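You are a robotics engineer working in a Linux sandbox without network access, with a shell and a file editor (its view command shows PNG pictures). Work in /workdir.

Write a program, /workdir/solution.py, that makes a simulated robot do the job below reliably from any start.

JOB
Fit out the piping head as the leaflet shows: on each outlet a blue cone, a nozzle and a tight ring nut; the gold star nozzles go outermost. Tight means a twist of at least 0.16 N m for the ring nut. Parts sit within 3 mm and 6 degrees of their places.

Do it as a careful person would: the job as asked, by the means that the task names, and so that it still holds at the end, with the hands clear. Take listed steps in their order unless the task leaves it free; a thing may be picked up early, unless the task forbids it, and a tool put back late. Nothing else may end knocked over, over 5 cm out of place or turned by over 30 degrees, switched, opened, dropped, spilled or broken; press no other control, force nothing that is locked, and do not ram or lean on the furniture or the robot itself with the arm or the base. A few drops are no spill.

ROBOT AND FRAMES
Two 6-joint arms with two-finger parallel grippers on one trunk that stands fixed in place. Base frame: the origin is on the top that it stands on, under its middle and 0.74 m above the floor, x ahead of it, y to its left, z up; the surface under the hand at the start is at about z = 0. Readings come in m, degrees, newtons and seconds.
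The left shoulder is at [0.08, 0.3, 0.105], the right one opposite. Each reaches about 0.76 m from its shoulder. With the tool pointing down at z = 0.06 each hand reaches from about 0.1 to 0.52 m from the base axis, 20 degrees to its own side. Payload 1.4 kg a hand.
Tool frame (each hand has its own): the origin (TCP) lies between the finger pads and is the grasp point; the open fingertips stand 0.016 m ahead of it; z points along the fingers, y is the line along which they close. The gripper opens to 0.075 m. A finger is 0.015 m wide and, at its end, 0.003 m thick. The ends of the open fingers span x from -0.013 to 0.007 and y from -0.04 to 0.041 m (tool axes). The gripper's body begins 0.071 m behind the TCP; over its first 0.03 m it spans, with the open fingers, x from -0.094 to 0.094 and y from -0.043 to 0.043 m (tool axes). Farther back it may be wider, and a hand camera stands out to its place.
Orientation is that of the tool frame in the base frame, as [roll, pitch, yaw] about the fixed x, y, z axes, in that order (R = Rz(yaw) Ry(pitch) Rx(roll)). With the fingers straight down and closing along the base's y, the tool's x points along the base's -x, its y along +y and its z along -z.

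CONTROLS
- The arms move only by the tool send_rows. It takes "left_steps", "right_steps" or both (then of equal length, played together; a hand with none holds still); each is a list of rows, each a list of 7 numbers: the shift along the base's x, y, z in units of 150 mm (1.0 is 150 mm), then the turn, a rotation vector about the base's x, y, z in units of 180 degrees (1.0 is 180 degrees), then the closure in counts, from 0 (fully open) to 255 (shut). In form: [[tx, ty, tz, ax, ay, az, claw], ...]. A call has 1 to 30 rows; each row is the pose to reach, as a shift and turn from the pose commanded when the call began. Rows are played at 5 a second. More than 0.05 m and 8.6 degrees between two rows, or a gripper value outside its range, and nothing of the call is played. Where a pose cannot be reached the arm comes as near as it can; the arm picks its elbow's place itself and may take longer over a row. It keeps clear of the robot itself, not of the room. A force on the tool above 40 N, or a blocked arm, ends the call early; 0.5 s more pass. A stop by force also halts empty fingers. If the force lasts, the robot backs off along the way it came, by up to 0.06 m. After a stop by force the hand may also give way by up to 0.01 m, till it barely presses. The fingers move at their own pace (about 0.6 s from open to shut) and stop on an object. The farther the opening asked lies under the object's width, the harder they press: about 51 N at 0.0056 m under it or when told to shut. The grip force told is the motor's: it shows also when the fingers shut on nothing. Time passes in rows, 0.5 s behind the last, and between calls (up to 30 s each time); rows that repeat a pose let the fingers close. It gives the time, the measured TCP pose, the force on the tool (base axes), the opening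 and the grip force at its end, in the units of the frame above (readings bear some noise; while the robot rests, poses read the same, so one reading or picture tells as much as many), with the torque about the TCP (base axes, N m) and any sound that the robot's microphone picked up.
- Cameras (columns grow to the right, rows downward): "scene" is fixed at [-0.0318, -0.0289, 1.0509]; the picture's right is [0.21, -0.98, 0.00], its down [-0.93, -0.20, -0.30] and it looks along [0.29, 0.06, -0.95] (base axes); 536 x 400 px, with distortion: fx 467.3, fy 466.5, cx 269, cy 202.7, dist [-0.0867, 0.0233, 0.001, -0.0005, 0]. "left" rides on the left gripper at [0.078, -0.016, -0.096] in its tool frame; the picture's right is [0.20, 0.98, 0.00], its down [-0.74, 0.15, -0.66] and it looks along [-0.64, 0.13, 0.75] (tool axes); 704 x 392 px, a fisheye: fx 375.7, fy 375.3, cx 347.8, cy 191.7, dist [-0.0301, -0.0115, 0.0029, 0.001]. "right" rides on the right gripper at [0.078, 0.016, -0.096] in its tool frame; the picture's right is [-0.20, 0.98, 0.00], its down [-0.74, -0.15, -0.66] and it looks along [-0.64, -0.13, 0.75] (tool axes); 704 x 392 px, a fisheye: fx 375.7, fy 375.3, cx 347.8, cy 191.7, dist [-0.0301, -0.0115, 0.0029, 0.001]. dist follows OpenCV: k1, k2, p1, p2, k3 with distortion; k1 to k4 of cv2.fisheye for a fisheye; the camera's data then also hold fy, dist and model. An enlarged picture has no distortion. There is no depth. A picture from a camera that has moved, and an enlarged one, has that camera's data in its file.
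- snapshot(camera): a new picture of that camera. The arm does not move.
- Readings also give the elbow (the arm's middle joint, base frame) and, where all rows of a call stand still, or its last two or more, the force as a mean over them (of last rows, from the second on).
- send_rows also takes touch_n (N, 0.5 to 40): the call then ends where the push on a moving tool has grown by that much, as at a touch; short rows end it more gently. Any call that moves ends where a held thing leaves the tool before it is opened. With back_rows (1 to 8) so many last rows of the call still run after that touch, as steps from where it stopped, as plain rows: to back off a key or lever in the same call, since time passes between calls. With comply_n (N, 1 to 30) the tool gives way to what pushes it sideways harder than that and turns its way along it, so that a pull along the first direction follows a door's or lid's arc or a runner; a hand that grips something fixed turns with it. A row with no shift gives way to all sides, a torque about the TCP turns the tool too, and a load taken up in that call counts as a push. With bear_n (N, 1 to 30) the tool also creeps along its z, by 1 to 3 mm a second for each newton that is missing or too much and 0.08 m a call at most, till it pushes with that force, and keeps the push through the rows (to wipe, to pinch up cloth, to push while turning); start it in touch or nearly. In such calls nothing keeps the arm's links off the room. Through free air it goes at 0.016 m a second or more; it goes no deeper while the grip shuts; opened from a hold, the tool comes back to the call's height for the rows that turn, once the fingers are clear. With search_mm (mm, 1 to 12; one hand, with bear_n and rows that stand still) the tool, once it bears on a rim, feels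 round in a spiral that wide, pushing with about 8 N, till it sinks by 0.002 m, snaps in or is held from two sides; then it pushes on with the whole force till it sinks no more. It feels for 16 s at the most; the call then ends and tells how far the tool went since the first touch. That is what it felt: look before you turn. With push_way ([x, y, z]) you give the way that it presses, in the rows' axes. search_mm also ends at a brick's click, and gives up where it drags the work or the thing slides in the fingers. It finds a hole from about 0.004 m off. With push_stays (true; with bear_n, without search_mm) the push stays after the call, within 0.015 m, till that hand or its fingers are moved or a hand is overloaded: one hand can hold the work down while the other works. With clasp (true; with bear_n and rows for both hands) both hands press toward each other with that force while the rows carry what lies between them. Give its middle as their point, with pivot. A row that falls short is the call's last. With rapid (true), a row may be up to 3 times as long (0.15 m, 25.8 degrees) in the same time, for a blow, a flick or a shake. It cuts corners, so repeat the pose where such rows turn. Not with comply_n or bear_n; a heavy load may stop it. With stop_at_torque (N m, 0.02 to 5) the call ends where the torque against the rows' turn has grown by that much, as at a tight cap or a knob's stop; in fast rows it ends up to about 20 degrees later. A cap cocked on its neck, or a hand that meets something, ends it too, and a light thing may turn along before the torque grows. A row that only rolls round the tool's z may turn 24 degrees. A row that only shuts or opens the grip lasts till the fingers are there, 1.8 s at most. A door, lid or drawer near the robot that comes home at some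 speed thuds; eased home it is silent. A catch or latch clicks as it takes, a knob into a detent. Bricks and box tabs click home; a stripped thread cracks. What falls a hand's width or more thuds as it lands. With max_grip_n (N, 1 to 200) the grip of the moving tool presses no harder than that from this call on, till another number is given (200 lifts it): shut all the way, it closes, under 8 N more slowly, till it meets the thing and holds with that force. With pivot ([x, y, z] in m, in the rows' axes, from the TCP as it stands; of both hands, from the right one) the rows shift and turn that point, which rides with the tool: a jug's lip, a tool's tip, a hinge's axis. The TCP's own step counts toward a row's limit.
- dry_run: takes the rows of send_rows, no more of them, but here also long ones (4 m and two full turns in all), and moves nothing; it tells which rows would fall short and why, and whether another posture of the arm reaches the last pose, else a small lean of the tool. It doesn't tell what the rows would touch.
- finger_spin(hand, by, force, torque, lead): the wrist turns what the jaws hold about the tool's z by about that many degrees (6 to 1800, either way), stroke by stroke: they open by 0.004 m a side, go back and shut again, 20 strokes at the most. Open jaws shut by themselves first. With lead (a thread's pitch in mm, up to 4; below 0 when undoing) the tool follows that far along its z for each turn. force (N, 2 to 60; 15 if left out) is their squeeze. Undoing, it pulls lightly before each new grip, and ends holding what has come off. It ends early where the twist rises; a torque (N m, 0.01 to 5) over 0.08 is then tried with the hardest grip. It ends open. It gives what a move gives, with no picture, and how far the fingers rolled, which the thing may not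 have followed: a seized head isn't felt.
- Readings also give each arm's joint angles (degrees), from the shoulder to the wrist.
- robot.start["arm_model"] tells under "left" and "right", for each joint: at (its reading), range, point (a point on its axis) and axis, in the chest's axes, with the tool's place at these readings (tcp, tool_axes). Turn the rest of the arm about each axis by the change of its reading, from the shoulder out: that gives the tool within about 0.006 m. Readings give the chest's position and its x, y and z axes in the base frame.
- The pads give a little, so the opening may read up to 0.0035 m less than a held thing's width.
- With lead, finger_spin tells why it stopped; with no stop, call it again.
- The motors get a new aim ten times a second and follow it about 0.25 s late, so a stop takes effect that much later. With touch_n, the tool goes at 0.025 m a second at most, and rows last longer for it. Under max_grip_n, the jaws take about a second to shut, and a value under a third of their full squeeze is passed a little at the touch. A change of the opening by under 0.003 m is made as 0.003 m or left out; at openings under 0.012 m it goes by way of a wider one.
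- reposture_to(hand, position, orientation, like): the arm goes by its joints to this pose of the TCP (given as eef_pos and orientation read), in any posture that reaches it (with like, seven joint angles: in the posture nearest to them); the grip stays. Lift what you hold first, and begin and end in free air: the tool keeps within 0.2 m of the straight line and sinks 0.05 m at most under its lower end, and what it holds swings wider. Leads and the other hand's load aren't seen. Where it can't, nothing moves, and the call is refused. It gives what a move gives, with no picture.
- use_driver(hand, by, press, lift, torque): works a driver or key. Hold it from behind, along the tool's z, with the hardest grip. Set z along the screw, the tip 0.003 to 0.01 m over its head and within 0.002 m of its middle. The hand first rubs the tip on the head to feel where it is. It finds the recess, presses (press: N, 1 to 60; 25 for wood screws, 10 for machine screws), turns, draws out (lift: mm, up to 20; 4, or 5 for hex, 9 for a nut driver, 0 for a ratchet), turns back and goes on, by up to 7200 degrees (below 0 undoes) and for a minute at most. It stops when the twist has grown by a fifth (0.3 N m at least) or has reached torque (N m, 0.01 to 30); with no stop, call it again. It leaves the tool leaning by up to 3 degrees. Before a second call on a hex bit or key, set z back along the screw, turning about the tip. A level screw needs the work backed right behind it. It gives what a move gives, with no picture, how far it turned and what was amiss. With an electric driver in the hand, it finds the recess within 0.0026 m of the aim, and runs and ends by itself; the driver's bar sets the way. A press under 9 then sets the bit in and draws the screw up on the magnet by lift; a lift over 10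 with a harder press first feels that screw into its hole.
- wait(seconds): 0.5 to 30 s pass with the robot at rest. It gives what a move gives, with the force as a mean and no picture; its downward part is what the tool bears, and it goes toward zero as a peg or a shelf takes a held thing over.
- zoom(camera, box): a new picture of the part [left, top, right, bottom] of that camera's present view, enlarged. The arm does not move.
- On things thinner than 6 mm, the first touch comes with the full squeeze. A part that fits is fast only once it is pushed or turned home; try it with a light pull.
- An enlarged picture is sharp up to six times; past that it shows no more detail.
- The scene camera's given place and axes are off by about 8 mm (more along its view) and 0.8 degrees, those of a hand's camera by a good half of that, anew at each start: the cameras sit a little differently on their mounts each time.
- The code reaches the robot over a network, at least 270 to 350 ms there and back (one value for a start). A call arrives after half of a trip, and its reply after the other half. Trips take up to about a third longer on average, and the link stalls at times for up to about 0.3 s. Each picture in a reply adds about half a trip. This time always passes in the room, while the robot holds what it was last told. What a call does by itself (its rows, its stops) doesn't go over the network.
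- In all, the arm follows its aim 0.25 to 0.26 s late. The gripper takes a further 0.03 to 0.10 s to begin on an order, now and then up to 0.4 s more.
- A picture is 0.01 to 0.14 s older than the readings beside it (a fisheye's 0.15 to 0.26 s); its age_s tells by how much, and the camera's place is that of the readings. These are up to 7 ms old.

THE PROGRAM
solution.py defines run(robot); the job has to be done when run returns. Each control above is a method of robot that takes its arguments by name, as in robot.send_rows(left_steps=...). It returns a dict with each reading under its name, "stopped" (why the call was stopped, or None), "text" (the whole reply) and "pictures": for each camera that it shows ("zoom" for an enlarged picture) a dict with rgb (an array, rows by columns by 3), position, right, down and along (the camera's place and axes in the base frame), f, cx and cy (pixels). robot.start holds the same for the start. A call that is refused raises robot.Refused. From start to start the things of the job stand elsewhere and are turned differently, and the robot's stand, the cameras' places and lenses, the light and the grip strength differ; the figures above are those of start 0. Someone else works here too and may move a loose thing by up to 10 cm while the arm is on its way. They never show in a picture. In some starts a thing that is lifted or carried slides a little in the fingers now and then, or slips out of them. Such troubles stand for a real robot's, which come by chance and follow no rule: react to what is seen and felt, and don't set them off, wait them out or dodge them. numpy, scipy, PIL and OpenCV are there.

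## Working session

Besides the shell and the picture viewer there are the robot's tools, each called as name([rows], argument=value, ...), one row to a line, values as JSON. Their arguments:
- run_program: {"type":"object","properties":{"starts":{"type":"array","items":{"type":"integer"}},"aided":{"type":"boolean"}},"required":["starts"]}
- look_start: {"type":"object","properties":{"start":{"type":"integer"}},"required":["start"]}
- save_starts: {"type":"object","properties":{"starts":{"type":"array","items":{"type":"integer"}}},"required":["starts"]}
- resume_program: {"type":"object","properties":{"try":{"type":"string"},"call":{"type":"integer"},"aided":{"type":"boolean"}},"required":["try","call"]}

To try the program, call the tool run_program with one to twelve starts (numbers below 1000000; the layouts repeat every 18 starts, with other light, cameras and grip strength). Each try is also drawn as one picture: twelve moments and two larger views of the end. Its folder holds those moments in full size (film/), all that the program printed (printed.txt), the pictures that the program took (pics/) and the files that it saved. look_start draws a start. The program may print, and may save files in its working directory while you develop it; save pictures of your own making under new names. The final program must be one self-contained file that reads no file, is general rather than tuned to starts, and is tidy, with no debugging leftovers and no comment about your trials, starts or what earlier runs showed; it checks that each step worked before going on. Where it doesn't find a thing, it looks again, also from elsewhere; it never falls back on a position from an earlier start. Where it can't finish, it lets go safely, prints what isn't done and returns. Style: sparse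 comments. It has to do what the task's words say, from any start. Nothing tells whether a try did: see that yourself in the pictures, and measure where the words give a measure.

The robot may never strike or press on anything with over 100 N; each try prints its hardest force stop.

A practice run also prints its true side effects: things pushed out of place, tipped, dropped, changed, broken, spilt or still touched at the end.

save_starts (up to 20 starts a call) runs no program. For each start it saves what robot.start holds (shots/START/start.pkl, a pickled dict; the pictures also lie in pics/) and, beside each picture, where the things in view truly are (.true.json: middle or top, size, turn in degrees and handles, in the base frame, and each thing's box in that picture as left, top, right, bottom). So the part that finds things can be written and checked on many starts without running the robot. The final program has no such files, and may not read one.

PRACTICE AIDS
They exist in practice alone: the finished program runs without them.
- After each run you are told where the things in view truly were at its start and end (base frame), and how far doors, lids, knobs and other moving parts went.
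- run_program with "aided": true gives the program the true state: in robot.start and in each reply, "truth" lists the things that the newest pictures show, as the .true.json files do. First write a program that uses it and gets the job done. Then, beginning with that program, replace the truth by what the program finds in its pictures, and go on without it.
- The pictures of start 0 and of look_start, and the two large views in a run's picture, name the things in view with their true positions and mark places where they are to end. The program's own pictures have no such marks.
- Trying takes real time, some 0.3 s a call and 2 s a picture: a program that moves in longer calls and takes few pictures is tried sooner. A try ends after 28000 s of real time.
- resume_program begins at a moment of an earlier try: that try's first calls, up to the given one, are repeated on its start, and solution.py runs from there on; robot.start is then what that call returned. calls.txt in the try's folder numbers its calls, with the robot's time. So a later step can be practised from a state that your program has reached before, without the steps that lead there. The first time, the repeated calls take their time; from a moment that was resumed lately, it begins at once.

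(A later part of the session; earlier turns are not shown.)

```bash
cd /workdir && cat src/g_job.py
```

```text
# ---------------------------------------------------------------- the job

CARRY_GRIP, TURN_GRIP, TWIST_GRIP = 15, 18, 35
# The wrist's friction reads as up to about 0.2 N m, so this much leaves well over 0.16 N m on the nut.
TIGHT_READING = 0.5
NAMES = {"cone": "blue cone", "plain": "plain nozzle", "star": "star nozzle", "nut": "ring nut"}


def sound(fit, quality=0.4):
    return fit is not None and fit.quality > quality and fit.share > 0.45


class Fitter:
    def __init__(self, robot):
        self.arms = [Arm(robot, side) for side in ("left", "right")]
        self.world = World(self.arms)
        self.scout = Scout(self.world)
        self.planner = Planner(self.world, self.scout)
        self.surveys, self.lost = 0, dict.fromkeys(SEAT, 0)

    def locate(self, arm, part):
        """A close look at a loose part; forgets the part if it is not there."""
        view = arm.close_up(part.middle, 42 * MM)
        fit = track(view, part.kind, part.place, 14 * MM, lean=10 * DEG)
        if not sound(fit, 0.5):
            fits = [fit, search(view, part.kind, part.middle, [UP, *fallen_axes(part.kind)], 14 * MM)]
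            fit = best_of(filter(sound, fits))
        show(view, [fit], "locate")  #dbg
        if fit is None or not looks_right(fit, expected=True):
            self.world.forget(part)
            raise Unseen(f"a {part.kind} is not where it was seen")
        dbg("  see", part.kind, fit.quality, fit.share, fit.weakest, fit.middle / MM, (fit.middle - part.middle) / MM, fit.place.axis / DEG)  #dbg
        return self.world.observe(part, fit)

    def check_grip(self, arm, view=None):
        """Measures how the part lies in the fingers; gives its place."""
        kind = arm.load.kind
        guess = arm.held.moved(arm.tool())
        middle = guess.at(SHAPES[kind].middle)
        view = view or arm.close_up(middle, 36 * MM)
        fit = track(view, kind, guess, lean=10 * DEG)
        if not sound(fit, 0.5):
            axes = [turn(arm.tool()[:3, 1] * lean) @ guess.axis for lean in np.arange(-48, 49, 12) * DEG]
            fit = best_of(f for f in (fit, search(view, kind, middle, axes)) if sound(f, 0.3))
        show(view, [fit], "grip")  #dbg
        if fit is None:
            raise Setback(f"the {kind} is not to be seen in the {arm.side} hand")
        was = arm.held  #dbg
        arm.held = fit.place.moved(view.fingers.to_tool)
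        dbg("  grip", fit.quality, fit.share, "change", (arm.held.foot - was.foot) / MM, angle(was.axis, arm.held.axis) / DEG, "w", arm.opening / MM)  #dbg
        return fit.place

    def locate_outlet(self, view, outlet, stack, covers):
        """The fits of an outlet and of the topmost part on it, or None if it is not seen with just these parts."""
        kind, guess = stack[-1] if stack else ("outlet", outlet.place)
        axis = self.world.head[:3, 2]
        top = base = track(view, kind, guess, 12 * MM, 0.04, covers, 3 * DEG)
        if not sound(top) or (stack and not looks_right(top, expected=True)) or angle(top.place.axis, axis) > 6 * DEG:
            show(view, [top], "nooutlet", covers)  #dbg
            return None
        if stack:
            base = outlet_under(top)
            covers = [*covers, *((SHAPES[k], base.place.raised(SEAT[k])) for k, _ in stack)]
            seen = track(view, "outlet", Place(base.place.foot, axis), 3 * MM, 0, covers, 0.2 * DEG)
            if seen: dbg("  under", seen.quality, seen.share, (seen.middle - base.middle) / MM)  #dbg
            if seen and seen.quality > 0.4 and norm(seen.middle - base.middle) < 2.5 * MM:
                base = seen
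        show(view, [top, base], "outlet", covers)  #dbg
        dbg("  outlet", kind, top.quality, top.share, base.place.foot / MM, (base.middle - outlet.middle) / MM, top.place.axis / DEG)  #dbg
        return (base, top) if norm(base.middle - outlet.middle) < 12 * MM else None

    def recount(self, view, outlet, covers=()):
        """Checks that an outlet does not show with fewer parts than it was given."""
        for count in reversed(range(outlet.filled)):
            found = self.locate_outlet(view, outlet, outlet.stack()[:count], covers)
            if found and sound(found[1], 0.6):
                self.world.misses += [(kind, outlet.middle) for kind in outlet.wanted[count:outlet.filled]]
                outlet.filled = count
                raise Setback(f"a {outlet.next} no longer sits on its outlet")

    def hover(self, arm, T):
        goal = arm.joints_for(T)
        if arm.slack(goal) < -6 * DEG:
            raise Setback(f"the {arm.side} arm cannot reach there")
        self.scout.go(arm, arm.clipped(goal))
        arm.settle()

    def withdraw(self, arm, height, way=None):
        T = arm.tool()
        while height > 5 * MM and arm.slack(arm.joints_for(arm.lifted(T, height, way))) < -DEG:
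            height -= 5 * MM
        arm.glide(arm.lifted(T, height, way), within=3 * MM, tries=1)

    def pick(self, arm, part, T, held):
        def room(pose=T):
            return min(self.world.clearance(arm, arm.joints_for(pose), JAWS[part.kind], [part])[0], 0)

        planned, planned_room = held.moved(T), room()
        part.tries += 1
        self.hover(arm, arm.lifted(T, LIFT))
        arm.open(JAWS[part.kind])
        self.world.take_in(fit for fit in detect(arm.snapshot(), STOCK) if plausible(fit) and fit.quality > 0.5)
        for height, within in ((LAST_LOOK, 2 * MM), (0, 1.2 * MM)):
            place = self.locate(arm, part)
            if self.world.adopt(part):
                raise Setback(f"a {part.kind} sits on an outlet already")
            if norm(place.foot - planned.foot) > 15 * MM or angle(place.axis, planned.axis) > 12 * DEG:
                raise Setback(f"a {part.kind} lies otherwise than it seemed")
            if room() < planned_room - 4 * MM:
                raise Setback(f"something has come in the way of a {part.kind}")
            T = aligned(T, held, place)
            arm.glide(arm.lifted(T, height), within=within, tries=4)
        if norm(arm.tool()[:3, 3] - T[:3, 3]) > min(2.5 + 1.5 * part.tries, 9) * MM:
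            raise Blocked(f"the {arm.side} hand did not get down to the {part.kind}")
        arm.shut(CARRY_GRIP)
        if arm.empty:
            raise Blocked(f"the {arm.side} hand missed the {part.kind}")
        self.world.remove(part)
        arm.load, arm.held, part.tries = part, place.moved(inverse(arm.tool())), 0
        self.withdraw(arm, LIFT)
        self.check_grip(arm)

    def release(self, arm, way=None):
        """Lets the part go, backs off and looks where it has come to rest."""
        part = arm.load
        part.place = arm.held.moved(arm.tool())
        self.world.things.append(part)
        arm.open(JAWS[part.kind])
        self.withdraw(arm, LIFT, way)
        self.locate(arm, part)

    def set_down(self, arm, T, held):
        """Lets the part go on the board, where it would be with this pose and grip."""
        place = held.moved(T)
        with self.planner.trying(arm, T):
            self.hover(arm, arm.lifted(aligned(T, arm.held, place), LIFT))
        with contextlib.suppress(Setback):
            self.check_grip(arm)
        T = aligned(T, arm.held, place)
        arm.glide(arm.lifted(T, 8 * MM), within=2.5 * MM, tries=2)
        arm.press(T[:3, 3] - 3 * MM * UP - arm.tool()[:3, 3])
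        self.release(arm)

    def aim_at(self, arm, outlet):
        """Brings the held part beside and over an outlet and looks; gives the line along which it has to go."""
        kind = arm.load.kind
        for attempt in range(4):
            T, beside = self.planner.approach(arm, outlet, kind, arm.held)
            self.hover(arm, beside)
            view = arm.close_up([outlet.middle, arm.held.moved(arm.tool()).at(SHAPES[kind].middle)], 32 * MM)
            covers = [(SHAPES[kind], self.check_grip(arm, view))]
            found = self.locate_outlet(view, outlet, outlet.stack(), covers)
            if found:
                top = Sighting(found[1])
                base = self.world.observe(outlet, found[0])
                foot = top.place.at(-SEAT["cone"]) if top.kind == "cone" else base.foot
                return Place(foot, base.axis + self.world.head[:3, 2])
            self.planner.failed.append((arm, T))
            if attempt == 0:
                continue
            self.recount(view, outlet, covers)
            self.scout.seek_head()
        raise Setback("an outlet is not to be seen")

    def mount(self, arm, outlet):
        part = arm.load
        rest, mouth, clear = np.array(STOPS[part.kind]) * MM

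        def over(height):
            return aligned(arm.tool(), arm.held, line.raised(height))

        for _ in range(3):
            line = self.aim_at(arm, outlet)
            arm.glide(over(clear), within=2.5 * MM, tries=2)
            arm.glide(over(mouth), within=2 * MM, tries=2)
            self.check_grip(arm)
            arm.servo(over(mouth))
            arm.glide(over(rest + MM), step=7 * MM, within=1.5 * MM, tries=1)
            arm.press(-5 * MM * line.axis)
            side, height = line.split(arm.held.moved(arm.tool()).foot)
            dbg("  pressed", side / MM, (height - rest) / MM)  #dbg
            if height - rest < 2.5 * MM and norm(side) < 4 * MM:
                break
            self.planner.failed.append((arm, arm.tool()))
            self.withdraw(arm, clear - height, line.axis)
        else:
            raise Setback(f"the {part.kind} did not go on")
        if part.kind == "nut":
            outlet.nut = line.raised(rest)
            outlet.filled += 1
            self.screw(arm, outlet, arm.held)
        else:
            self.release(arm, line.axis)
            if not self.world.adopt(part):
                raise Setback(f"the {part.kind} does not sit right")

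    def locate_nut(self, arm, outlet):
        guess, nozzle = outlet.nut, outlet.wanted[1]
        view = arm.close_up(guess.at(14 * MM), 40 * MM)
        covers = [(SHAPES[nozzle], guess.raised(SEAT[nozzle] - SEAT["nut"]))]
        fit = track(view, "nut", guess, 10 * MM, 0.04, covers, 2 * DEG)
        show(view, [fit], "nut" if sound(fit, 0.3) else "nonut", covers)  #dbg
        if not sound(fit, 0.3) or not looks_right(fit):
            outlet.filled, outlet.turned = 2, 0.0
            self.world.misses.append(("nut", outlet.middle))
            self.recount(view, outlet)
            raise Setback("a nut is not to be seen on its outlet")
        dbg("  nut", fit.quality, fit.share, fit.place.foot / MM, (fit.place.foot - guess.foot) / MM, fit.place.axis / DEG)  #dbg
        outlet.nut = Place(fit.place.foot, fit.place.axis + self.world.head[:3, 2])

    def arc(self, arm, outlet, held, place, sense, pitch=0.0):
        """Close aims that turn the hand round the nut as far as there is room. Sense 1 tightens."""
        angles = sense * np.arange(0, 230, 1.5) * DEG
        axis = place.frame([0, 1.0, 0])
        screwing = pose(about(2, -angles), -np.outer(angles * pitch / (2 * np.pi), UP))
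        q = arm.joints_for(axis @ screwing @ inverse(axis) @ aligned(arm.tool(), held, place))
        slack = arm.slack(q)
        gaps = self.world.clearance(arm, np.nan_to_num(q), JAWS["nut"], [outlet])
        free = (slack >= np.clip(slack[0], -2 * DEG, STROKE_SLACK)) & (gaps >= min(gaps[0], 0) - MM)
        return arm.merging(q[:np.argmin(np.r_[free, False])])

    def take_nut(self, arm, outlet, held, force):
        self.locate_nut(arm, outlet)
        T = aligned(arm.tool(), held, outlet.nut)
        for within in (1.2 * MM, 4.5 * MM):
            arm.servo(T, within, 3)
        arm.shut(force)
        if abs(arm.opening - 42 * MM) > 4 * MM:
            raise Setback("the fingers did not get hold of the nut")

    def regrip(self, arm, outlet, held, sense, force):
        """Lets go of the nut, turns the hand back and takes hold again."""
        stopped = arm.state["stopped"]
        place = Place((held.moved(arm.tool()).foot + outlet.nut.foot) / 2, outlet.nut.axis)
        arm.open(JAWS["nut"])
        if stopped:
            arm.settle(1.0)
        arm.play(thinned(self.arc(arm, outlet, held, place, -sense), 8), rapid=True)
        self.take_nut(arm, outlet, held, force)

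    def stroke(self, arm, outlet, held, sense=1):
        """Turns the gripped nut as far as the wrist goes; tells whether it met a stop."""
        before, place = arm.tool(), held.moved(arm.tool())
        bearing = 2 * MM if outlet.turned < np.pi else 0
        path = self.arc(arm, outlet, held, place.raised(-bearing), sense, THREAD_PITCH)
        arm.play(thinned(path, 5), rapid=True, stop_at_torque=0.25 if sense > 0 else 1.5)
        twist = -sense * turn_of(arm.tool()[:3, :3] @ before[:3, :3].T) @ place.axis
        outlet.turned += sense * ((twist + 1) % (2 * np.pi) - 1)
        dbg("  stroke", len(path) * 1.5, outlet.turned / DEG, bool(arm.state["stopped"]), arm.state[arm.side + "_torque"])  #dbg
        return bool(arm.state["stopped"])

    def twist(self, arm, outlet, held):
        """Leans on the nut a little more at a time; tells whether it stands the tightening torque."""
        place = held.moved(arm.tool())
        before = arm.q  #dbg
        for q in self.arc(arm, outlet, held, place, 1)[2:18]:
            arm.play([q] * 3, rapid=True)
            torque = np.dot(arm.state[arm.side + "_torque"], place.axis)
            dbg("  twist", torque, (arm.aim - arm.q)[5] / DEG, (arm.q - before)[5] / DEG)  #dbg
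            if torque > TIGHT_READING and (arm.aim - arm.q)[5] > 3 * DEG:
                return True
        return False

    def undo(self, arm, outlet, held):
        """Backs a nut that has jammed short of its seat off the thread, so that it can start afresh."""
        outlet.restarted = True
        for _ in range(30):
            if outlet.turned < -30 * DEG:
                break
            self.regrip(arm, outlet, held, -1, 1.5 * TWIST_GRIP)
            self.stroke(arm, outlet, held, -1)
        outlet.turned = max(outlet.turned, 0.0)

    def screw(self, arm, outlet, first_grip):
        """Lets the nut between the fingers settle square, then runs it down its thread and tightens it."""
        held = grip("nut", np.arctan2(-first_grip.axis[0], -first_grip.axis[2])).raised(-MM)
        arm.open(JAWS["nut"])
        self.take_nut(arm, outlet, held, TURN_GRIP)
        stopped = self.stroke(arm, outlet, held)
        stalls, limit = 0, outlet.turned + 1.5 * FULL_TURN
        while not outlet.tight and stalls < 3 and outlet.turned < limit:
            due, before = stopped or outlet.turned > FULL_TURN, outlet.turned
            self.regrip(arm, outlet, held, 1, TWIST_GRIP if due or before > 0.75 * FULL_TURN else TURN_GRIP)
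            if not (due and self.twist(arm, outlet, held)):
                stopped = self.stroke(arm, outlet, held)
                stalls = stalls + 1 if outlet.turned - before < 12 * DEG else 0
            elif outlet.turned > 0.8 * FULL_TURN or outlet.restarted:
                outlet.tight = True
            else:
                self.undo(arm, outlet, held)
                stopped = False
        self.leave_nut(arm, outlet, held)
        if not outlet.tight:
            raise Setback("a nut did not come tight")

    def leave_nut(self, arm, outlet, held):
        """Opens the hand, turns it to where it can rise over the nozzle, and does so."""
        rise, place = STOPS["nut"][2] * MM, outlet.nut

        def room(path):
            q = arm.joints_for(arm.lifted(arm.tool(path), rise, place.axis))
            gaps = self.world.clearance(arm, np.nan_to_num(q), JAWS["nut"], [outlet])
            return np.minimum(np.minimum(arm.slack(q) / DEG, gaps / MM), 3)

        arm.open(JAWS["nut"])
        path = max((np.vstack([arm.q, self.arc(arm, outlet, held, place, sense)[5::6]]) for sense in (1, -1)),
                   key=lambda path: room(path).max())
        arm.play(path[1:room(path).argmax() + 1], rapid=True)
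        self.withdraw(arm, rise, place.axis)

    def return_to_nut(self, outlet):
        outlet.visits += 1
        costs = self.planner.mount_costs(outlet, "nut")
        side, lean = np.unravel_index(costs.argmin(), costs.shape)
        arm, held = self.arms[side], grip("nut", LEANS[lean])
        arm.open(JAWS["nut"])
        T, beside = self.planner.approach(arm, outlet, "nut", held)
        self.planner.failed.append((arm, T))
        self.hover(arm, beside)
        outlet.nut = outlet.place.raised(SEAT["nut"] + THREAD_LENGTH / 2)
        self.locate_nut(arm, outlet)
        for height in (STOPS["nut"][2] * MM, 0):
            arm.glide(aligned(T, held, outlet.nut.raised(height)), within=2 * MM, tries=2)
        self.screw(arm, outlet, held)

    def find_parts(self, outlets):
        """Seeks the parts that these outlets need next; tells whether any is at hand."""
        for kind in sorted({outlet.next for outlet in outlets}):
            needed = sum(outlet.next == kind for outlet in outlets)
            if len(self.world.loose(kind)) < needed - self.lost[kind]:
                self.scout.seek(kind, needed - self.lost[kind])
            self.lost[kind] = max(0, needed - len(self.world.loose(kind)))
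        return any(self.world.loose(outlet.next) for outlet in outlets)

    def advance(self):
        """Does the next step of the job; tells whether there was any."""
        if not self.world.outlets:
            self.surveys += 1
            if self.surveys > 3:
                return False
            self.scout.survey()
        checkpoint(self)  #dbg
        for outlet in self.world.outlets:
            if outlet.next is None and not outlet.tight and outlet.visits < 8 and outlet.turned < 4 * FULL_TURN:
                self.return_to_nut(outlet)
                return True
        for stage in range(3):
            outlets = [outlet for outlet in self.world.outlets if outlet.filled == stage]
            if self.find_parts(outlets):
                part, outlet = self.planner.next_pair(outlets)
                dbg("STEP", part.kind, part.middle / MM, angle(part.place.axis, UP) / DEG, "to", self.world.outlets.index(outlet))  #dbg
                arm, T, held, release = self.planner.grasp(part, outlet)
                with self.planner.trying(arm, T):
                    self.pick(arm, part, T, held)
                if release is None:
                    self.mount(arm, outlet)
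                else:
                    self.set_down(arm, release, held)
                return True
        return False

    def free_hand(self, arm):
        """Backs a hand away from the work, and puts down what it holds."""
        with contextlib.suppress(Setback):
            arm.play([arm.aim] * 3)
        if arm.load and arm.empty:
            self.world.misses.append((arm.load.kind, arm.tool()[:3, 3]))
            arm.load = None
        if arm.claw == 255 and not arm.load:
            arm.open(arm.opening + 15 * MM)
        if self.world.clearance(arm, arm.q, arm.opening, loaded=True) < 15 * MM:
            at_outlet = any(norm(o.place.split(arm.tool()[:3, 3])[0]) < 25 * MM for o in self.world.outlets)
            self.withdraw(arm, 55 * MM, self.world.head[:3, 2] if at_outlet else UP)
        if arm.load:
            frames = self.planner.resting_frames(arm.load.kind, [])
            poses, costs = self.planner.costs(arm, arm.load.kind, frames, [arm.held], [])
            self.set_down(arm, poses.reshape(-1, 4, 4)[(costs[..., 0] - 5 * frames[..., 2, 2]).argmin()], arm.held)

    def unload(self, arm):
        """Lowers a part that cannot be carried off onto whatever lies under it."""
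        if arm.load:
            shape, place = SHAPES[arm.load.kind], arm.held.moved(arm.tool())
            depths = np.arange(0, 0.3, MM)
            below = place.at(shape.middle) - np.outer(depths + shape.rest_height(angle(place.axis, UP)), UP)
            landed = np.minimum(self.world.from_things(below), self.world.from_furniture(below)) < 3 * MM
            with contextlib.suppress(Setback):
                arm.glide(shifted(arm.tool(), -depths[landed.argmax()] * UP), within=3 * MM, tries=2)
            self.release(arm)

    def recover(self, trouble):
        report(trouble)
        for arm in self.arms:
            for remedy in [self.free_hand] * 4 + [self.unload]:
                try:
                    remedy(arm)
                    break
                except Setback as more:
                    report(more)

    def work(self):
        for _ in range(60):
            try:
                if any(arm.load for arm in self.arms) or not self.advance():
                    break
            except Setback as trouble:
                self.recover(trouble)

    def finish(self):
        for arm in self.arms:
            try:
                self.scout.park(arm)
            except Setback as trouble:
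                self.recover(trouble)
        left = [] if self.world.outlets else ["nothing was fitted"]
        for number, outlet in enumerate(self.world.outlets, 1):
            if not outlet.tight:
                lacking = ", ".join(NAMES[kind] for kind in outlet.wanted[outlet.filled:])
                left.append(f"outlet {number} from the left lacks: {lacking or 'tightening'}")
        print("Not done: " + "; ".join(left) if left else "All four outlets are fitted and their nuts are tight.")


def report(trouble):
    dbg("SETBACK", trouble)  #dbg
    print(f"Setback: {trouble}")


def run(robot):
    fitter = Fitter(robot)
    fitter.work()
    fitter.finish()
```

```bash
cd /workdir && cat src/f_plan.py src/e_look.py
```

```text
# ---------------------------------------------------------------- choosing grasps

LEANS = np.arange(-180, 180, 6) * DEG
# At this lean the wrist is over the nut, and the backs of the fingers pass the next nozzle.
NUT_LEAN = 12 * DEG
JAWS = {"cone": 44 * MM, "plain": 42 * MM, "star": 42 * MM, "nut": 58 * MM}
# Over the outlet's top: where a part's foot comes to rest, where it begins to go on, and where it is clear.
STOPS = {"cone": (-10, 3, 15), "plain": (3, 22, 32), "star": (3, 22, 32), "nut": (-3, 8, 56)}
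LIFT, LAST_LOOK = 42 * MM, 18 * MM
# The tilts at which a part can be let go on the board, each with the tilt at which it comes to rest.
RELEASES = {"cone": {0: 0, 14: 0, 55: 55, 66: 55, 110: 110}, "plain": {0: 0, 11: 0, 22: 0, 101: 101},
            "star": {0: 0, 11: 0, 22: 0, 100: 100}, "nut": {0: 0, 25: 0, 90: 90, 180: 180}}
REGRASP_COST = 5.0
MARGINS = (5 * MM, 0)
# Ever bolder terms for a grasp: the margin kept to the robot's body, and how far short the ground may stop the hand.
TERMS = np.array([(5, 0), (0, 0), (0, 5), (0, 9)]) * MM
STROKE_SLACK = 6 * DEG


def grip(kind, lean):
    """A part's place in the tool frame, when the hand leans toward its camera by this much from the part's axis."""
    corner = 5 * abs(np.cos(lean)) + 6 * abs(np.sin(lean))
    back = max(0, 12 * np.sin(-lean - 42 * DEG))
    height = {"cone": 15 + corner + back if abs(lean) < 57 * DEG else 11.5,
              "nut": 9 + 1.4 * np.cos(lean) * (corner - 5)}.get(kind, 18)
    return Place([0, 0, TIP - 5 * MM], [-np.sin(lean), 0, -np.cos(lean)]).raised(-height * MM)


class Planner:
    """Picks the hand and the grasp, and where to set a part down if one grasp will not do."""

    def __init__(self, world, scout):
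        self.world, self.scout = world, scout
        self.failed = []

    @contextlib.contextmanager
    def trying(self, arm, T):
        """Notes a pose as a poor choice if the arm gets into trouble there."""
        try:
            yield
        except (Blocked, Unseen):
            self.failed.append((arm, T))
            raise

    def costs(self, arm, kind, frames, grips, ignore, lift=LIFT, way=None):
        """The tool's pose and its awkwardness, for each frame of the part and each grip."""
        T = frames[..., None, :, :] @ np.array([inverse(held.frame([0, 1.0, 0])) for held in grips])
        costs = np.full(T.shape[:-2], np.inf)
        open_ = T[..., 2, 2] < -0.5
        poses = T[open_]
        q = arm.joints_for(np.array([arm.lifted(poses, height, way) for height in (0, 10 * MM, 25 * MM, lift)]))
        slack = arm.slack(q).min(0)
        reached = slack > 2 * DEG
        open_[open_] = reached
        if reached.any():
            gaps = np.array([self.world.clearance(arm, each, JAWS[kind], ignore) for each in q[:, reached]])
            cost = (2 * (1 + poses[reached, 2, 2]) + 8 * poses[reached, 2, 1] ** 2 + 0.1 * q[0, reached, 5] ** 2
                    + 4 * np.exp(-slack[reached] / (4 * DEG)) + [2, 2, 1, 1] @ np.exp(-gaps / (4 * MM)))
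            costs[open_] = np.where(gaps.min(0) > -2 * MM, cost, np.inf)
        for other, where in self.failed:
            if other is arm:
                costs += 3 * ((norm(T[..., :3, 3] - where[:3, 3], axis=-1) < 0.025)
                              & ((T[..., :3, :3] * where[:3, :3]).sum((-1, -2)) > 2.7))
        return T, costs

    def round_about(self, arm, kind, place, grips, *more):
        """The same for a part at one place, from all sides."""
        frames = place.frame(cross(UP, place.axis) + [0, 1e-6, 0]) @ pose(about(2, np.arange(0, 360, 10) * DEG), 0 * UP)
        return self.costs(arm, kind, frames, grips, *more)

    def picks(self, arm, part, leeway=0.0):
        """The ways to grasp a part, judged as if it were seen at just the height of its ground."""
        lowest = part.middle[2] - SHAPES[part.kind].rest_height(angle(part.place.axis, UP))
        ground = np.nan_to_num(self.world.ground(part.middle), nan=BOARD_TOP * (lowest > BOARD_TOP / 2))
        sunk = (ground - lowest) * (lowest < ground + 10 * MM) + leeway
        place = Place(part.place.foot + sunk * UP, part.place.axis)
        T, costs = self.round_about(arm, part.kind, place, [grip(part.kind, lean) for lean in LEANS], [part])
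        usable = np.isfinite(costs)
        for height in (LAST_LOOK, LIFT):
            eyes = (arm.lifted(T[usable], height) @ arm.mount)[:, :3, 3]
            sights = part.middle + np.linspace(0.2, 0.8, 9)[:, None, None] * (eyes - part.middle)
            costs[usable] += 2 * np.clip(1 - self.world.from_things(sights, [part]).min(0) / (8 * MM), 0, 1)
        return shifted(T, -sunk * UP), costs

    def mounts(self, arm, outlet, kind, grips):
        rest, _, clear = np.array(STOPS[kind]) * MM
        place = Place(outlet.place.at(rest), self.world.head[:3, 2])
        ignore = [outlet, *(part for part in self.world.loose(kind) if norm(part.place.foot - place.foot) < 15 * MM)]
        T, costs = self.round_about(arm, kind, place, grips, ignore, clear - rest, place.axis)
        if kind == "nut":
            q = arm.joints_for(shifted(T, -THREAD_LENGTH * place.axis))
            free = arm.slack(q) > STROKE_SLACK
            if free.any():
                free[free] = self.world.clearance(arm, q[free], JAWS[kind], ignore) > MM
            runs = [np.cumprod([np.roll(free, sense * i, 0) for i in range(len(T))], axis=0) for sense in (1, -1)]
            stroke = (np.sum(runs, axis=(0, 1)) - 2) * 2 * np.pi / len(T)
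            costs += np.where(stroke > 0, 0.25 * FULL_TURN / np.maximum(stroke, 1e-6), np.inf)
        return T, costs

    def mount_costs(self, outlet, kind):
        """What it costs each arm to put a part on, at each lean."""
        usable = np.abs(LEANS) < (37 if kind == "nut" else 55) * DEG
        costs = np.full((len(self.world.arms), len(LEANS)), np.inf)
        for row, arm in zip(costs, self.world.arms):
            row[usable] = self.mounts(arm, outlet, kind, [grip(kind, lean) for lean in LEANS[usable]])[1].min(0)
        return costs + (np.abs(LEANS / NUT_LEAN - 1) if kind == "nut" else 2.7 * LEANS ** 2)

    def outlook(self, arm, T, outlet):
        """How much of the topmost thing on an outlet would show from this pose, up to what is enough."""
        q = arm.joints_for(T)
        if arm.slack(q) < -2 * DEG or self.world.clearance(arm, q, arm.opening, loaded=True)[0] < -2 * MM:
            return 0
        kind, place = [("outlet", outlet.place), *outlet.stack()][-1]
        covers = [(SHAPES[arm.load.kind], arm.held.moved(T))] if arm.load else []
        return min(arm.view(q=q).outline(SHAPES[kind], place, covers, 2 * MM)[3], 0.75)

    def approach(self, arm, outlet, kind, held):
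        """The pose in which the hand has a part on an outlet, and the one from which it looks at the outlet first."""
        rest, _, clear = np.array(STOPS[kind]) * MM
        poses, costs = (table[:, 0] for table in self.mounts(arm, outlet, kind, [held]))
        axis = self.world.head[:3, 2]
        for margin, T in itertools.product(MARGINS, poses[np.argsort(costs)[:np.isfinite(costs).sum()]]):
            over = shifted(T, (clear - rest) * axis)
            asides = [shifted(over, by * MM * unit(cross(T[:3, 1], axis))) for by in (16, 8, 26, 0, 36, -16)]
            beside = max(asides, key=lambda aside: self.outlook(arm, aside, outlet))
            if self.reaches(arm, [beside, over, T], margin):
                return T, beside
        raise Setback(f"the {arm.side} hand cannot get a {kind} onto an outlet with this grip")

    def resting_frames(self, kind, ignore):
        """Frames in which to let a part go, by tilt, free spot of the board, heading and side."""
        x, y = np.mgrid[-0.11:0.111:0.02, -0.34:0.341:0.02].reshape(2, -1)
        points = carry(self.world.board, np.c_[x, y, np.full(x.size, BOARD_TOP)])
        room = self.world.from_things(points + 8 * MM * UP, ignore)
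        spots = []
        for i in np.argsort(-room):
            if room[i] > min(35 * MM, 0.8 * room.max()) and all(norm(points[i] - spot) > 0.09 for spot in spots):
                spots.append(points[i])
        shape, tilts = SHAPES[kind], np.radians(list(RELEASES[kind]))
        heights = np.array([shape.rest_height(tilt) for tilt in tilts])
        R = (about(2, np.arange(0, 360, 30)[:, None] * DEG) @ about(1, tilts[:, None, None, None])
             @ about(2, np.array([0, np.pi])))
        middles = (np.array(spots) + heights[:, None, None] * UP)[:, :, None, None]
        return pose(R, middles - shape.middle * R[..., 2])

    def next_pair(self, outlets):
        """The part and the outlet to do next, from the matching that needs the least regrasping."""
        pairs = []
        for kind in sorted({outlet.next for outlet in outlets}):
            targets = [outlet for outlet in outlets if outlet.next == kind]
            parts = self.world.loose(kind)[:len(targets)]
            if parts:
                picks = np.array([[self.picks(arm, part)[1].min(0) for arm in self.world.arms] for part in parts])
                mounts = np.array([self.mount_costs(outlet, kind) for outlet in targets])
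                direct = (picks[:, None] + mounts).min((2, 3))
                apart = np.array([[norm(part.middle - outlet.middle) for outlet in targets] for part in parts])
                detour = np.minimum(picks.min((1, 2))[:, None] + mounts.min((1, 2)), 100) + 2 * REGRASP_COST
                on_head = np.array([[part.middle[2] > HEAD_RISE + 5 * MM] for part in parts])
                costs = np.minimum(direct, detour) + 2 * apart - 20 * on_head
                pairs += [(costs[i, j], parts[i], targets[j]) for i, j in zip(*linear_sum_assignment(costs))]
        return min(pairs, key=lambda pair: pair[0])[1:]

    def detours(self, part, mount):
        """For each arm and lean, the cost of going on by setting the part down, and the tool's pose for that."""
        frames = self.resting_frames(part.kind, [part])
        grips = [grip(part.kind, lean) for lean in LEANS]
        tables = [self.costs(arm, part.kind, frames, grips, [part]) for arm in self.world.arms]
        costs = np.stack([table for _, table in tables], axis=-2)
        tilts, rests = np.array(list(RELEASES[part.kind].items())).T
        ahead = mount
        for _ in range(4):
            lying = (costs + ahead).min((3, 4, 5))
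            lying[tilts % 180 == 0] = lying[tilts % 180 == 0].min(2, keepdims=True)
            after = lying[np.searchsorted(tilts, rests)] + ((tilts - rests)[:, None, None] / 14) ** 2
            total = (costs + after[..., None, None, None] + REGRASP_COST).reshape(-1, *mount.shape)
            ahead = np.minimum(mount, total.min(0))
        poses = tables[0][0].reshape(-1, len(LEANS), 4, 4)
        return total.min(0), poses[total.argmin(0), np.arange(len(LEANS))]

    def grasp(self, part, outlet):
        """The arm, its pose and grip, and the pose in which to set the part down if it cannot go on at once."""
        arms = self.world.arms
        mount = self.mount_costs(outlet, part.kind)
        detour, releases = np.full_like(mount, np.inf), None
        for (margin, leeway), attempt in itertools.product(TERMS[part.tries % 3 // 2:], range(25)):
            if attempt == 0:
                poses, picks = (np.array(each) for each in zip(*(self.picks(arm, part, leeway) for arm in arms)))
            if releases is None and not (picks + mount[:, None]).min() < picks.min() + mount.min() + REGRASP_COST:
                detour, releases = self.detours(part, mount)
            total = picks + np.minimum(mount, detour)[:, None]
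            side, spin, lean = np.unravel_index(total.argmin(), total.shape)
            if np.isinf(total.min()):
                continue
            arm, T = arms[side], poses[side, spin, lean]
            dbg("plan", arm.side, "lean", LEANS[lean] / DEG, "pick", picks[side, spin, lean], "mount", mount[side, lean], "detour", detour[side, lean], arm.joints_for(T) / DEG)  #dbg
            if self.reaches(arm, [arm.lifted(T, LIFT), T], margin):
                release = releases[side, lean] if detour[side, lean] < mount[side, lean] else None
                return arm, T, grip(part.kind, LEANS[lean]), release
            picks[side] += 1.5 * ((poses[side, ..., :3, :3] * T[:3, :3]).sum((-1, -2)) > 2.9)
            picks[side, spin, lean] = np.inf
        self.world.forget(part)
        raise Setback(f"no way to grasp a {part.kind} was found")

    def reaches(self, arm, poses, margin):
        """Whether the arm can go through these poses and back, were they nearer to its foot by the margin."""
        inward = margin * unit((arm.base - poses[-1][:3, 3]) * [1, 1, 0])
        stops = arm.joints_for(shifted(np.array(poses), inward))
        if arm.slack(stops).min() < -6 * DEG:
            return False
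        self.scout.make_room(arm)
        try:
            path = arm.path(self.world.route(arm, arm.clipped(stops[0])))
        except NoWay:
            return False
        there = np.vstack([np.linspace(a, b, 1 + 10 // (len(stops) - 1))[1:] for a, b in zip(stops, stops[1:])])
        path = [*thinned(path, len(path) // 10 + 1), *arm.led(np.vstack([stops[0], there, there[-2::-1], stops[0]]))]
        return len(arm.playable(path)) == len(path)

# ---------------------------------------------------------------- looking round

class Scout:
    """Moves the hand cameras over the bench to find the parts."""

    def __init__(self, world):
        self.world = world
        self.rng = np.random.default_rng(1)
        x, y = np.meshgrid(np.arange(0.02, 0.56, 0.03), np.arange(-0.6, 0.61, 0.03))
        spots = np.c_[x.ravel(), y.ravel(), np.full(x.size, 25 * MM)]
        stands = np.array([np.zeros(2), *(arm.base[:2] for arm in world.arms)])
        self.spots = spots[norm(spots[:, None, :2] - stands, axis=2).min(1) > 0.07]
        self.unseen = np.ones(len(self.spots))

    def park(self, arm):
        rest = np.r_[arm.outward * 70, 0, 85, 75, 0, 0] * DEG
        if np.abs(arm.q - rest).max() > 10 * DEG:
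            arm.travel(self.world.route(arm, rest))

    def make_room(self, arm):
        for other in self.world.arms:
            if other is not arm:
                self.park(other)

    def go(self, arm, goal):
        self.make_room(arm)
        arm.travel(self.world.route(arm, goal))

    def vantage_points(self, arm):
        """Safe postures high over the bench, and how well each shows each of the spots."""
        low, high = np.array([-85, -20, 55, 55, -25, -105]) * DEG, np.array([50, 40, 130, 83, 25, 105]) * DEG
        q = self.rng.uniform(low, high, (2500, 6)) * [arm.outward, 1, 1, 1, 1, 1]
        T = arm.tool(q)
        q = q[(T[:, 2, 3] > 0.12) & (T[:, 2, 3] < 0.2) & (T[:, 2, 2] < -0.88)][:500]
        q = q[self.world.clearance(arm, q, Arm.WIDEST, loaded=True) > 20 * MM]
        spots, worth = self.spots, []
        for posture in q:
            view = arm.view(q=posture)
            sight = spots - view.eye
            seen = np.all([view.shows(spots + 25 * MM * side * view.T[:3, 0], 35) for side in (-1, 1)], axis=0)
            steep = np.clip((-unit(sight)[:, 2] - 0.5) / 0.2, 0, 1)
            worth.append(seen * steep * np.clip((0.42 - norm(sight, axis=1)) / 0.1, 0, 1))
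        return q, np.array(worth).reshape(len(q), len(spots))

    def tour(self, need, count):
        """Yields views that between them cover the spots in greatest need of a look."""
        need = np.array(need, float)
        choices = {arm: self.vantage_points(arm) for arm in self.world.arms}
        stops = []
        for _ in range(count):
            arm = max(choices, key=lambda a: (choices[a][1] @ need).max(initial=0))
            q, worth = choices[arm]
            if (worth @ need).max(initial=0) > 0:
                best = np.argmax(worth @ need)
                stops.append((arm, q[best]))
                need *= 1 - 0.85 * worth[best]
                self.unseen *= 1 - 0.5 * worth[best]
                worth[norm(q - q[best], axis=1) < 0.4] = 0
        for arm, q in sorted(stops, key=lambda stop: (stop[0] is not stops[0][0], stop[1][5])):
            try:
                self.go(arm, q)
            except NoWay:
                continue
            if arm.load:
                arm.play([arm.aim])
            else:
                arm.open()
            yield arm.snapshot()

    def survey(self):
        """Finds the head, the board and the parts, and the errors of the arms along with them."""
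        world = self.world
        likely = (self.spots[:, 0] > 0.09) & (self.spots[:, 0] < 0.51) & (np.abs(self.spots[:, 1]) < 0.46)
        views, sightings = [], []
        for count, shared in ((14, 4), (10, 3), (10, 0)):
            fresh = list(self.tour(likely + 0.1, count))
            views += fresh
            for arm in (arm for arm in world.arms if arm not in world.tips):
                world.tips[arm] = fingertips([v for v in views if v.source[0] is arm])
                arm.align_camera(world.tips[arm])
            for i, view in enumerate(fresh): view.index = i  #dbg
            for view in fresh:
                arm, q = view.source
                view.T, view.fingers = arm.camera(q), Fingers(arm.tool(q), Arm.WIDEST)
                fits = [fit for fit in detect(view) if plausible(fit)]
                show(view, fits, f"survey{view.index:02d}")  #dbg
                sightings += [Sighting(fit) for fit in fits]
                view.levels.clear()
            if world.sort_out(sightings) >= shared and world.find_head(world.loose("outlet")):
                break
        else:
            raise Setback("the piping head was not found")
        world.things = [t for kind, count in STOCK.items() for t in world.loose(kind)[:count]]
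        world.calibrate()
        world.find_board(views)
        world.calibrate()
        for t in world.things + world.outlets: dbg(t.kind, t.middle / MM, t.place.axis / DEG, len(t.sightings), t.evidence)  #dbg
        dbg("board", world.board[:2, 3] / MM, world.board[1, 0] / DEG, "head", world.head[:3, 2] / DEG)  #dbg
        for arm in world.arms: dbg(arm.side, arm.bias[:13] / DEG, arm.bias[13:19] / MM, arm.bias[19:] / DEG)  #dbg

    def widening(self, places):
        """Yields views of ever more of the bench around these places."""
        for spread, count in ((0.07, 3), (0.15, 6), (0.4, 12), (2.0, 14)):
            yield from self.tour(sum((np.exp(-0.5 * (norm(self.spots[:, :2] - place[:2], axis=1) / spread) ** 2)
                                      for place in places), 0.01 * self.unseen), count)

    def seek(self, kind, count):
        """Looks round until so many loose parts of a kind are known; tells whether they are."""
        for view in self.widening([place for missed, place in self.world.misses if missed == kind][-1:]):
            fits = [fit for fit in detect(view, STOCK) + detect(view, [kind], HEAD_RISE) + scan(view, kind)
                    if plausible(fit)]
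            show(view, fits, "seek")  #dbg
            self.world.take_in(fits)
            if len(self.world.loose(kind)) >= count:
                return True
        return False

    def seek_head(self):
        """Finds the head anew, by its outlets or by what is on them."""
        world, sightings = self.world, []
        for view in self.widening([outlet.middle for outlet in world.outlets]):
            fits = [outlet_under(fit) for fit in detect(view, SEAT, HEAD_RISE)] + detect(view, ["outlet"])
            show(view, fits, "head")  #dbg
            sightings += [Sighting(fit) for fit in fits
                          if plausible(fit) and fit.place.foot[2] > 40 * MM and fit.place.axis[2] > 0.9]
            if world.find_head(world.group(sightings, 14 * MM)):
                world.calibrate()
                return
        raise Setback("the piping head was not found")


def outlet_under(fit):
    return Fit(fit.view, "outlet", fit.place.raised(-SEAT[fit.kind]), fit.quality, 0.6 * fit.share, fit.weakest)


def plausible(fit):
    return fit.quality > 0.4 and on_bench(fit.middle) and -0.04 < fit.middle[2] < 0.11 and norm(fit.middle[:2]) > 0.06
```

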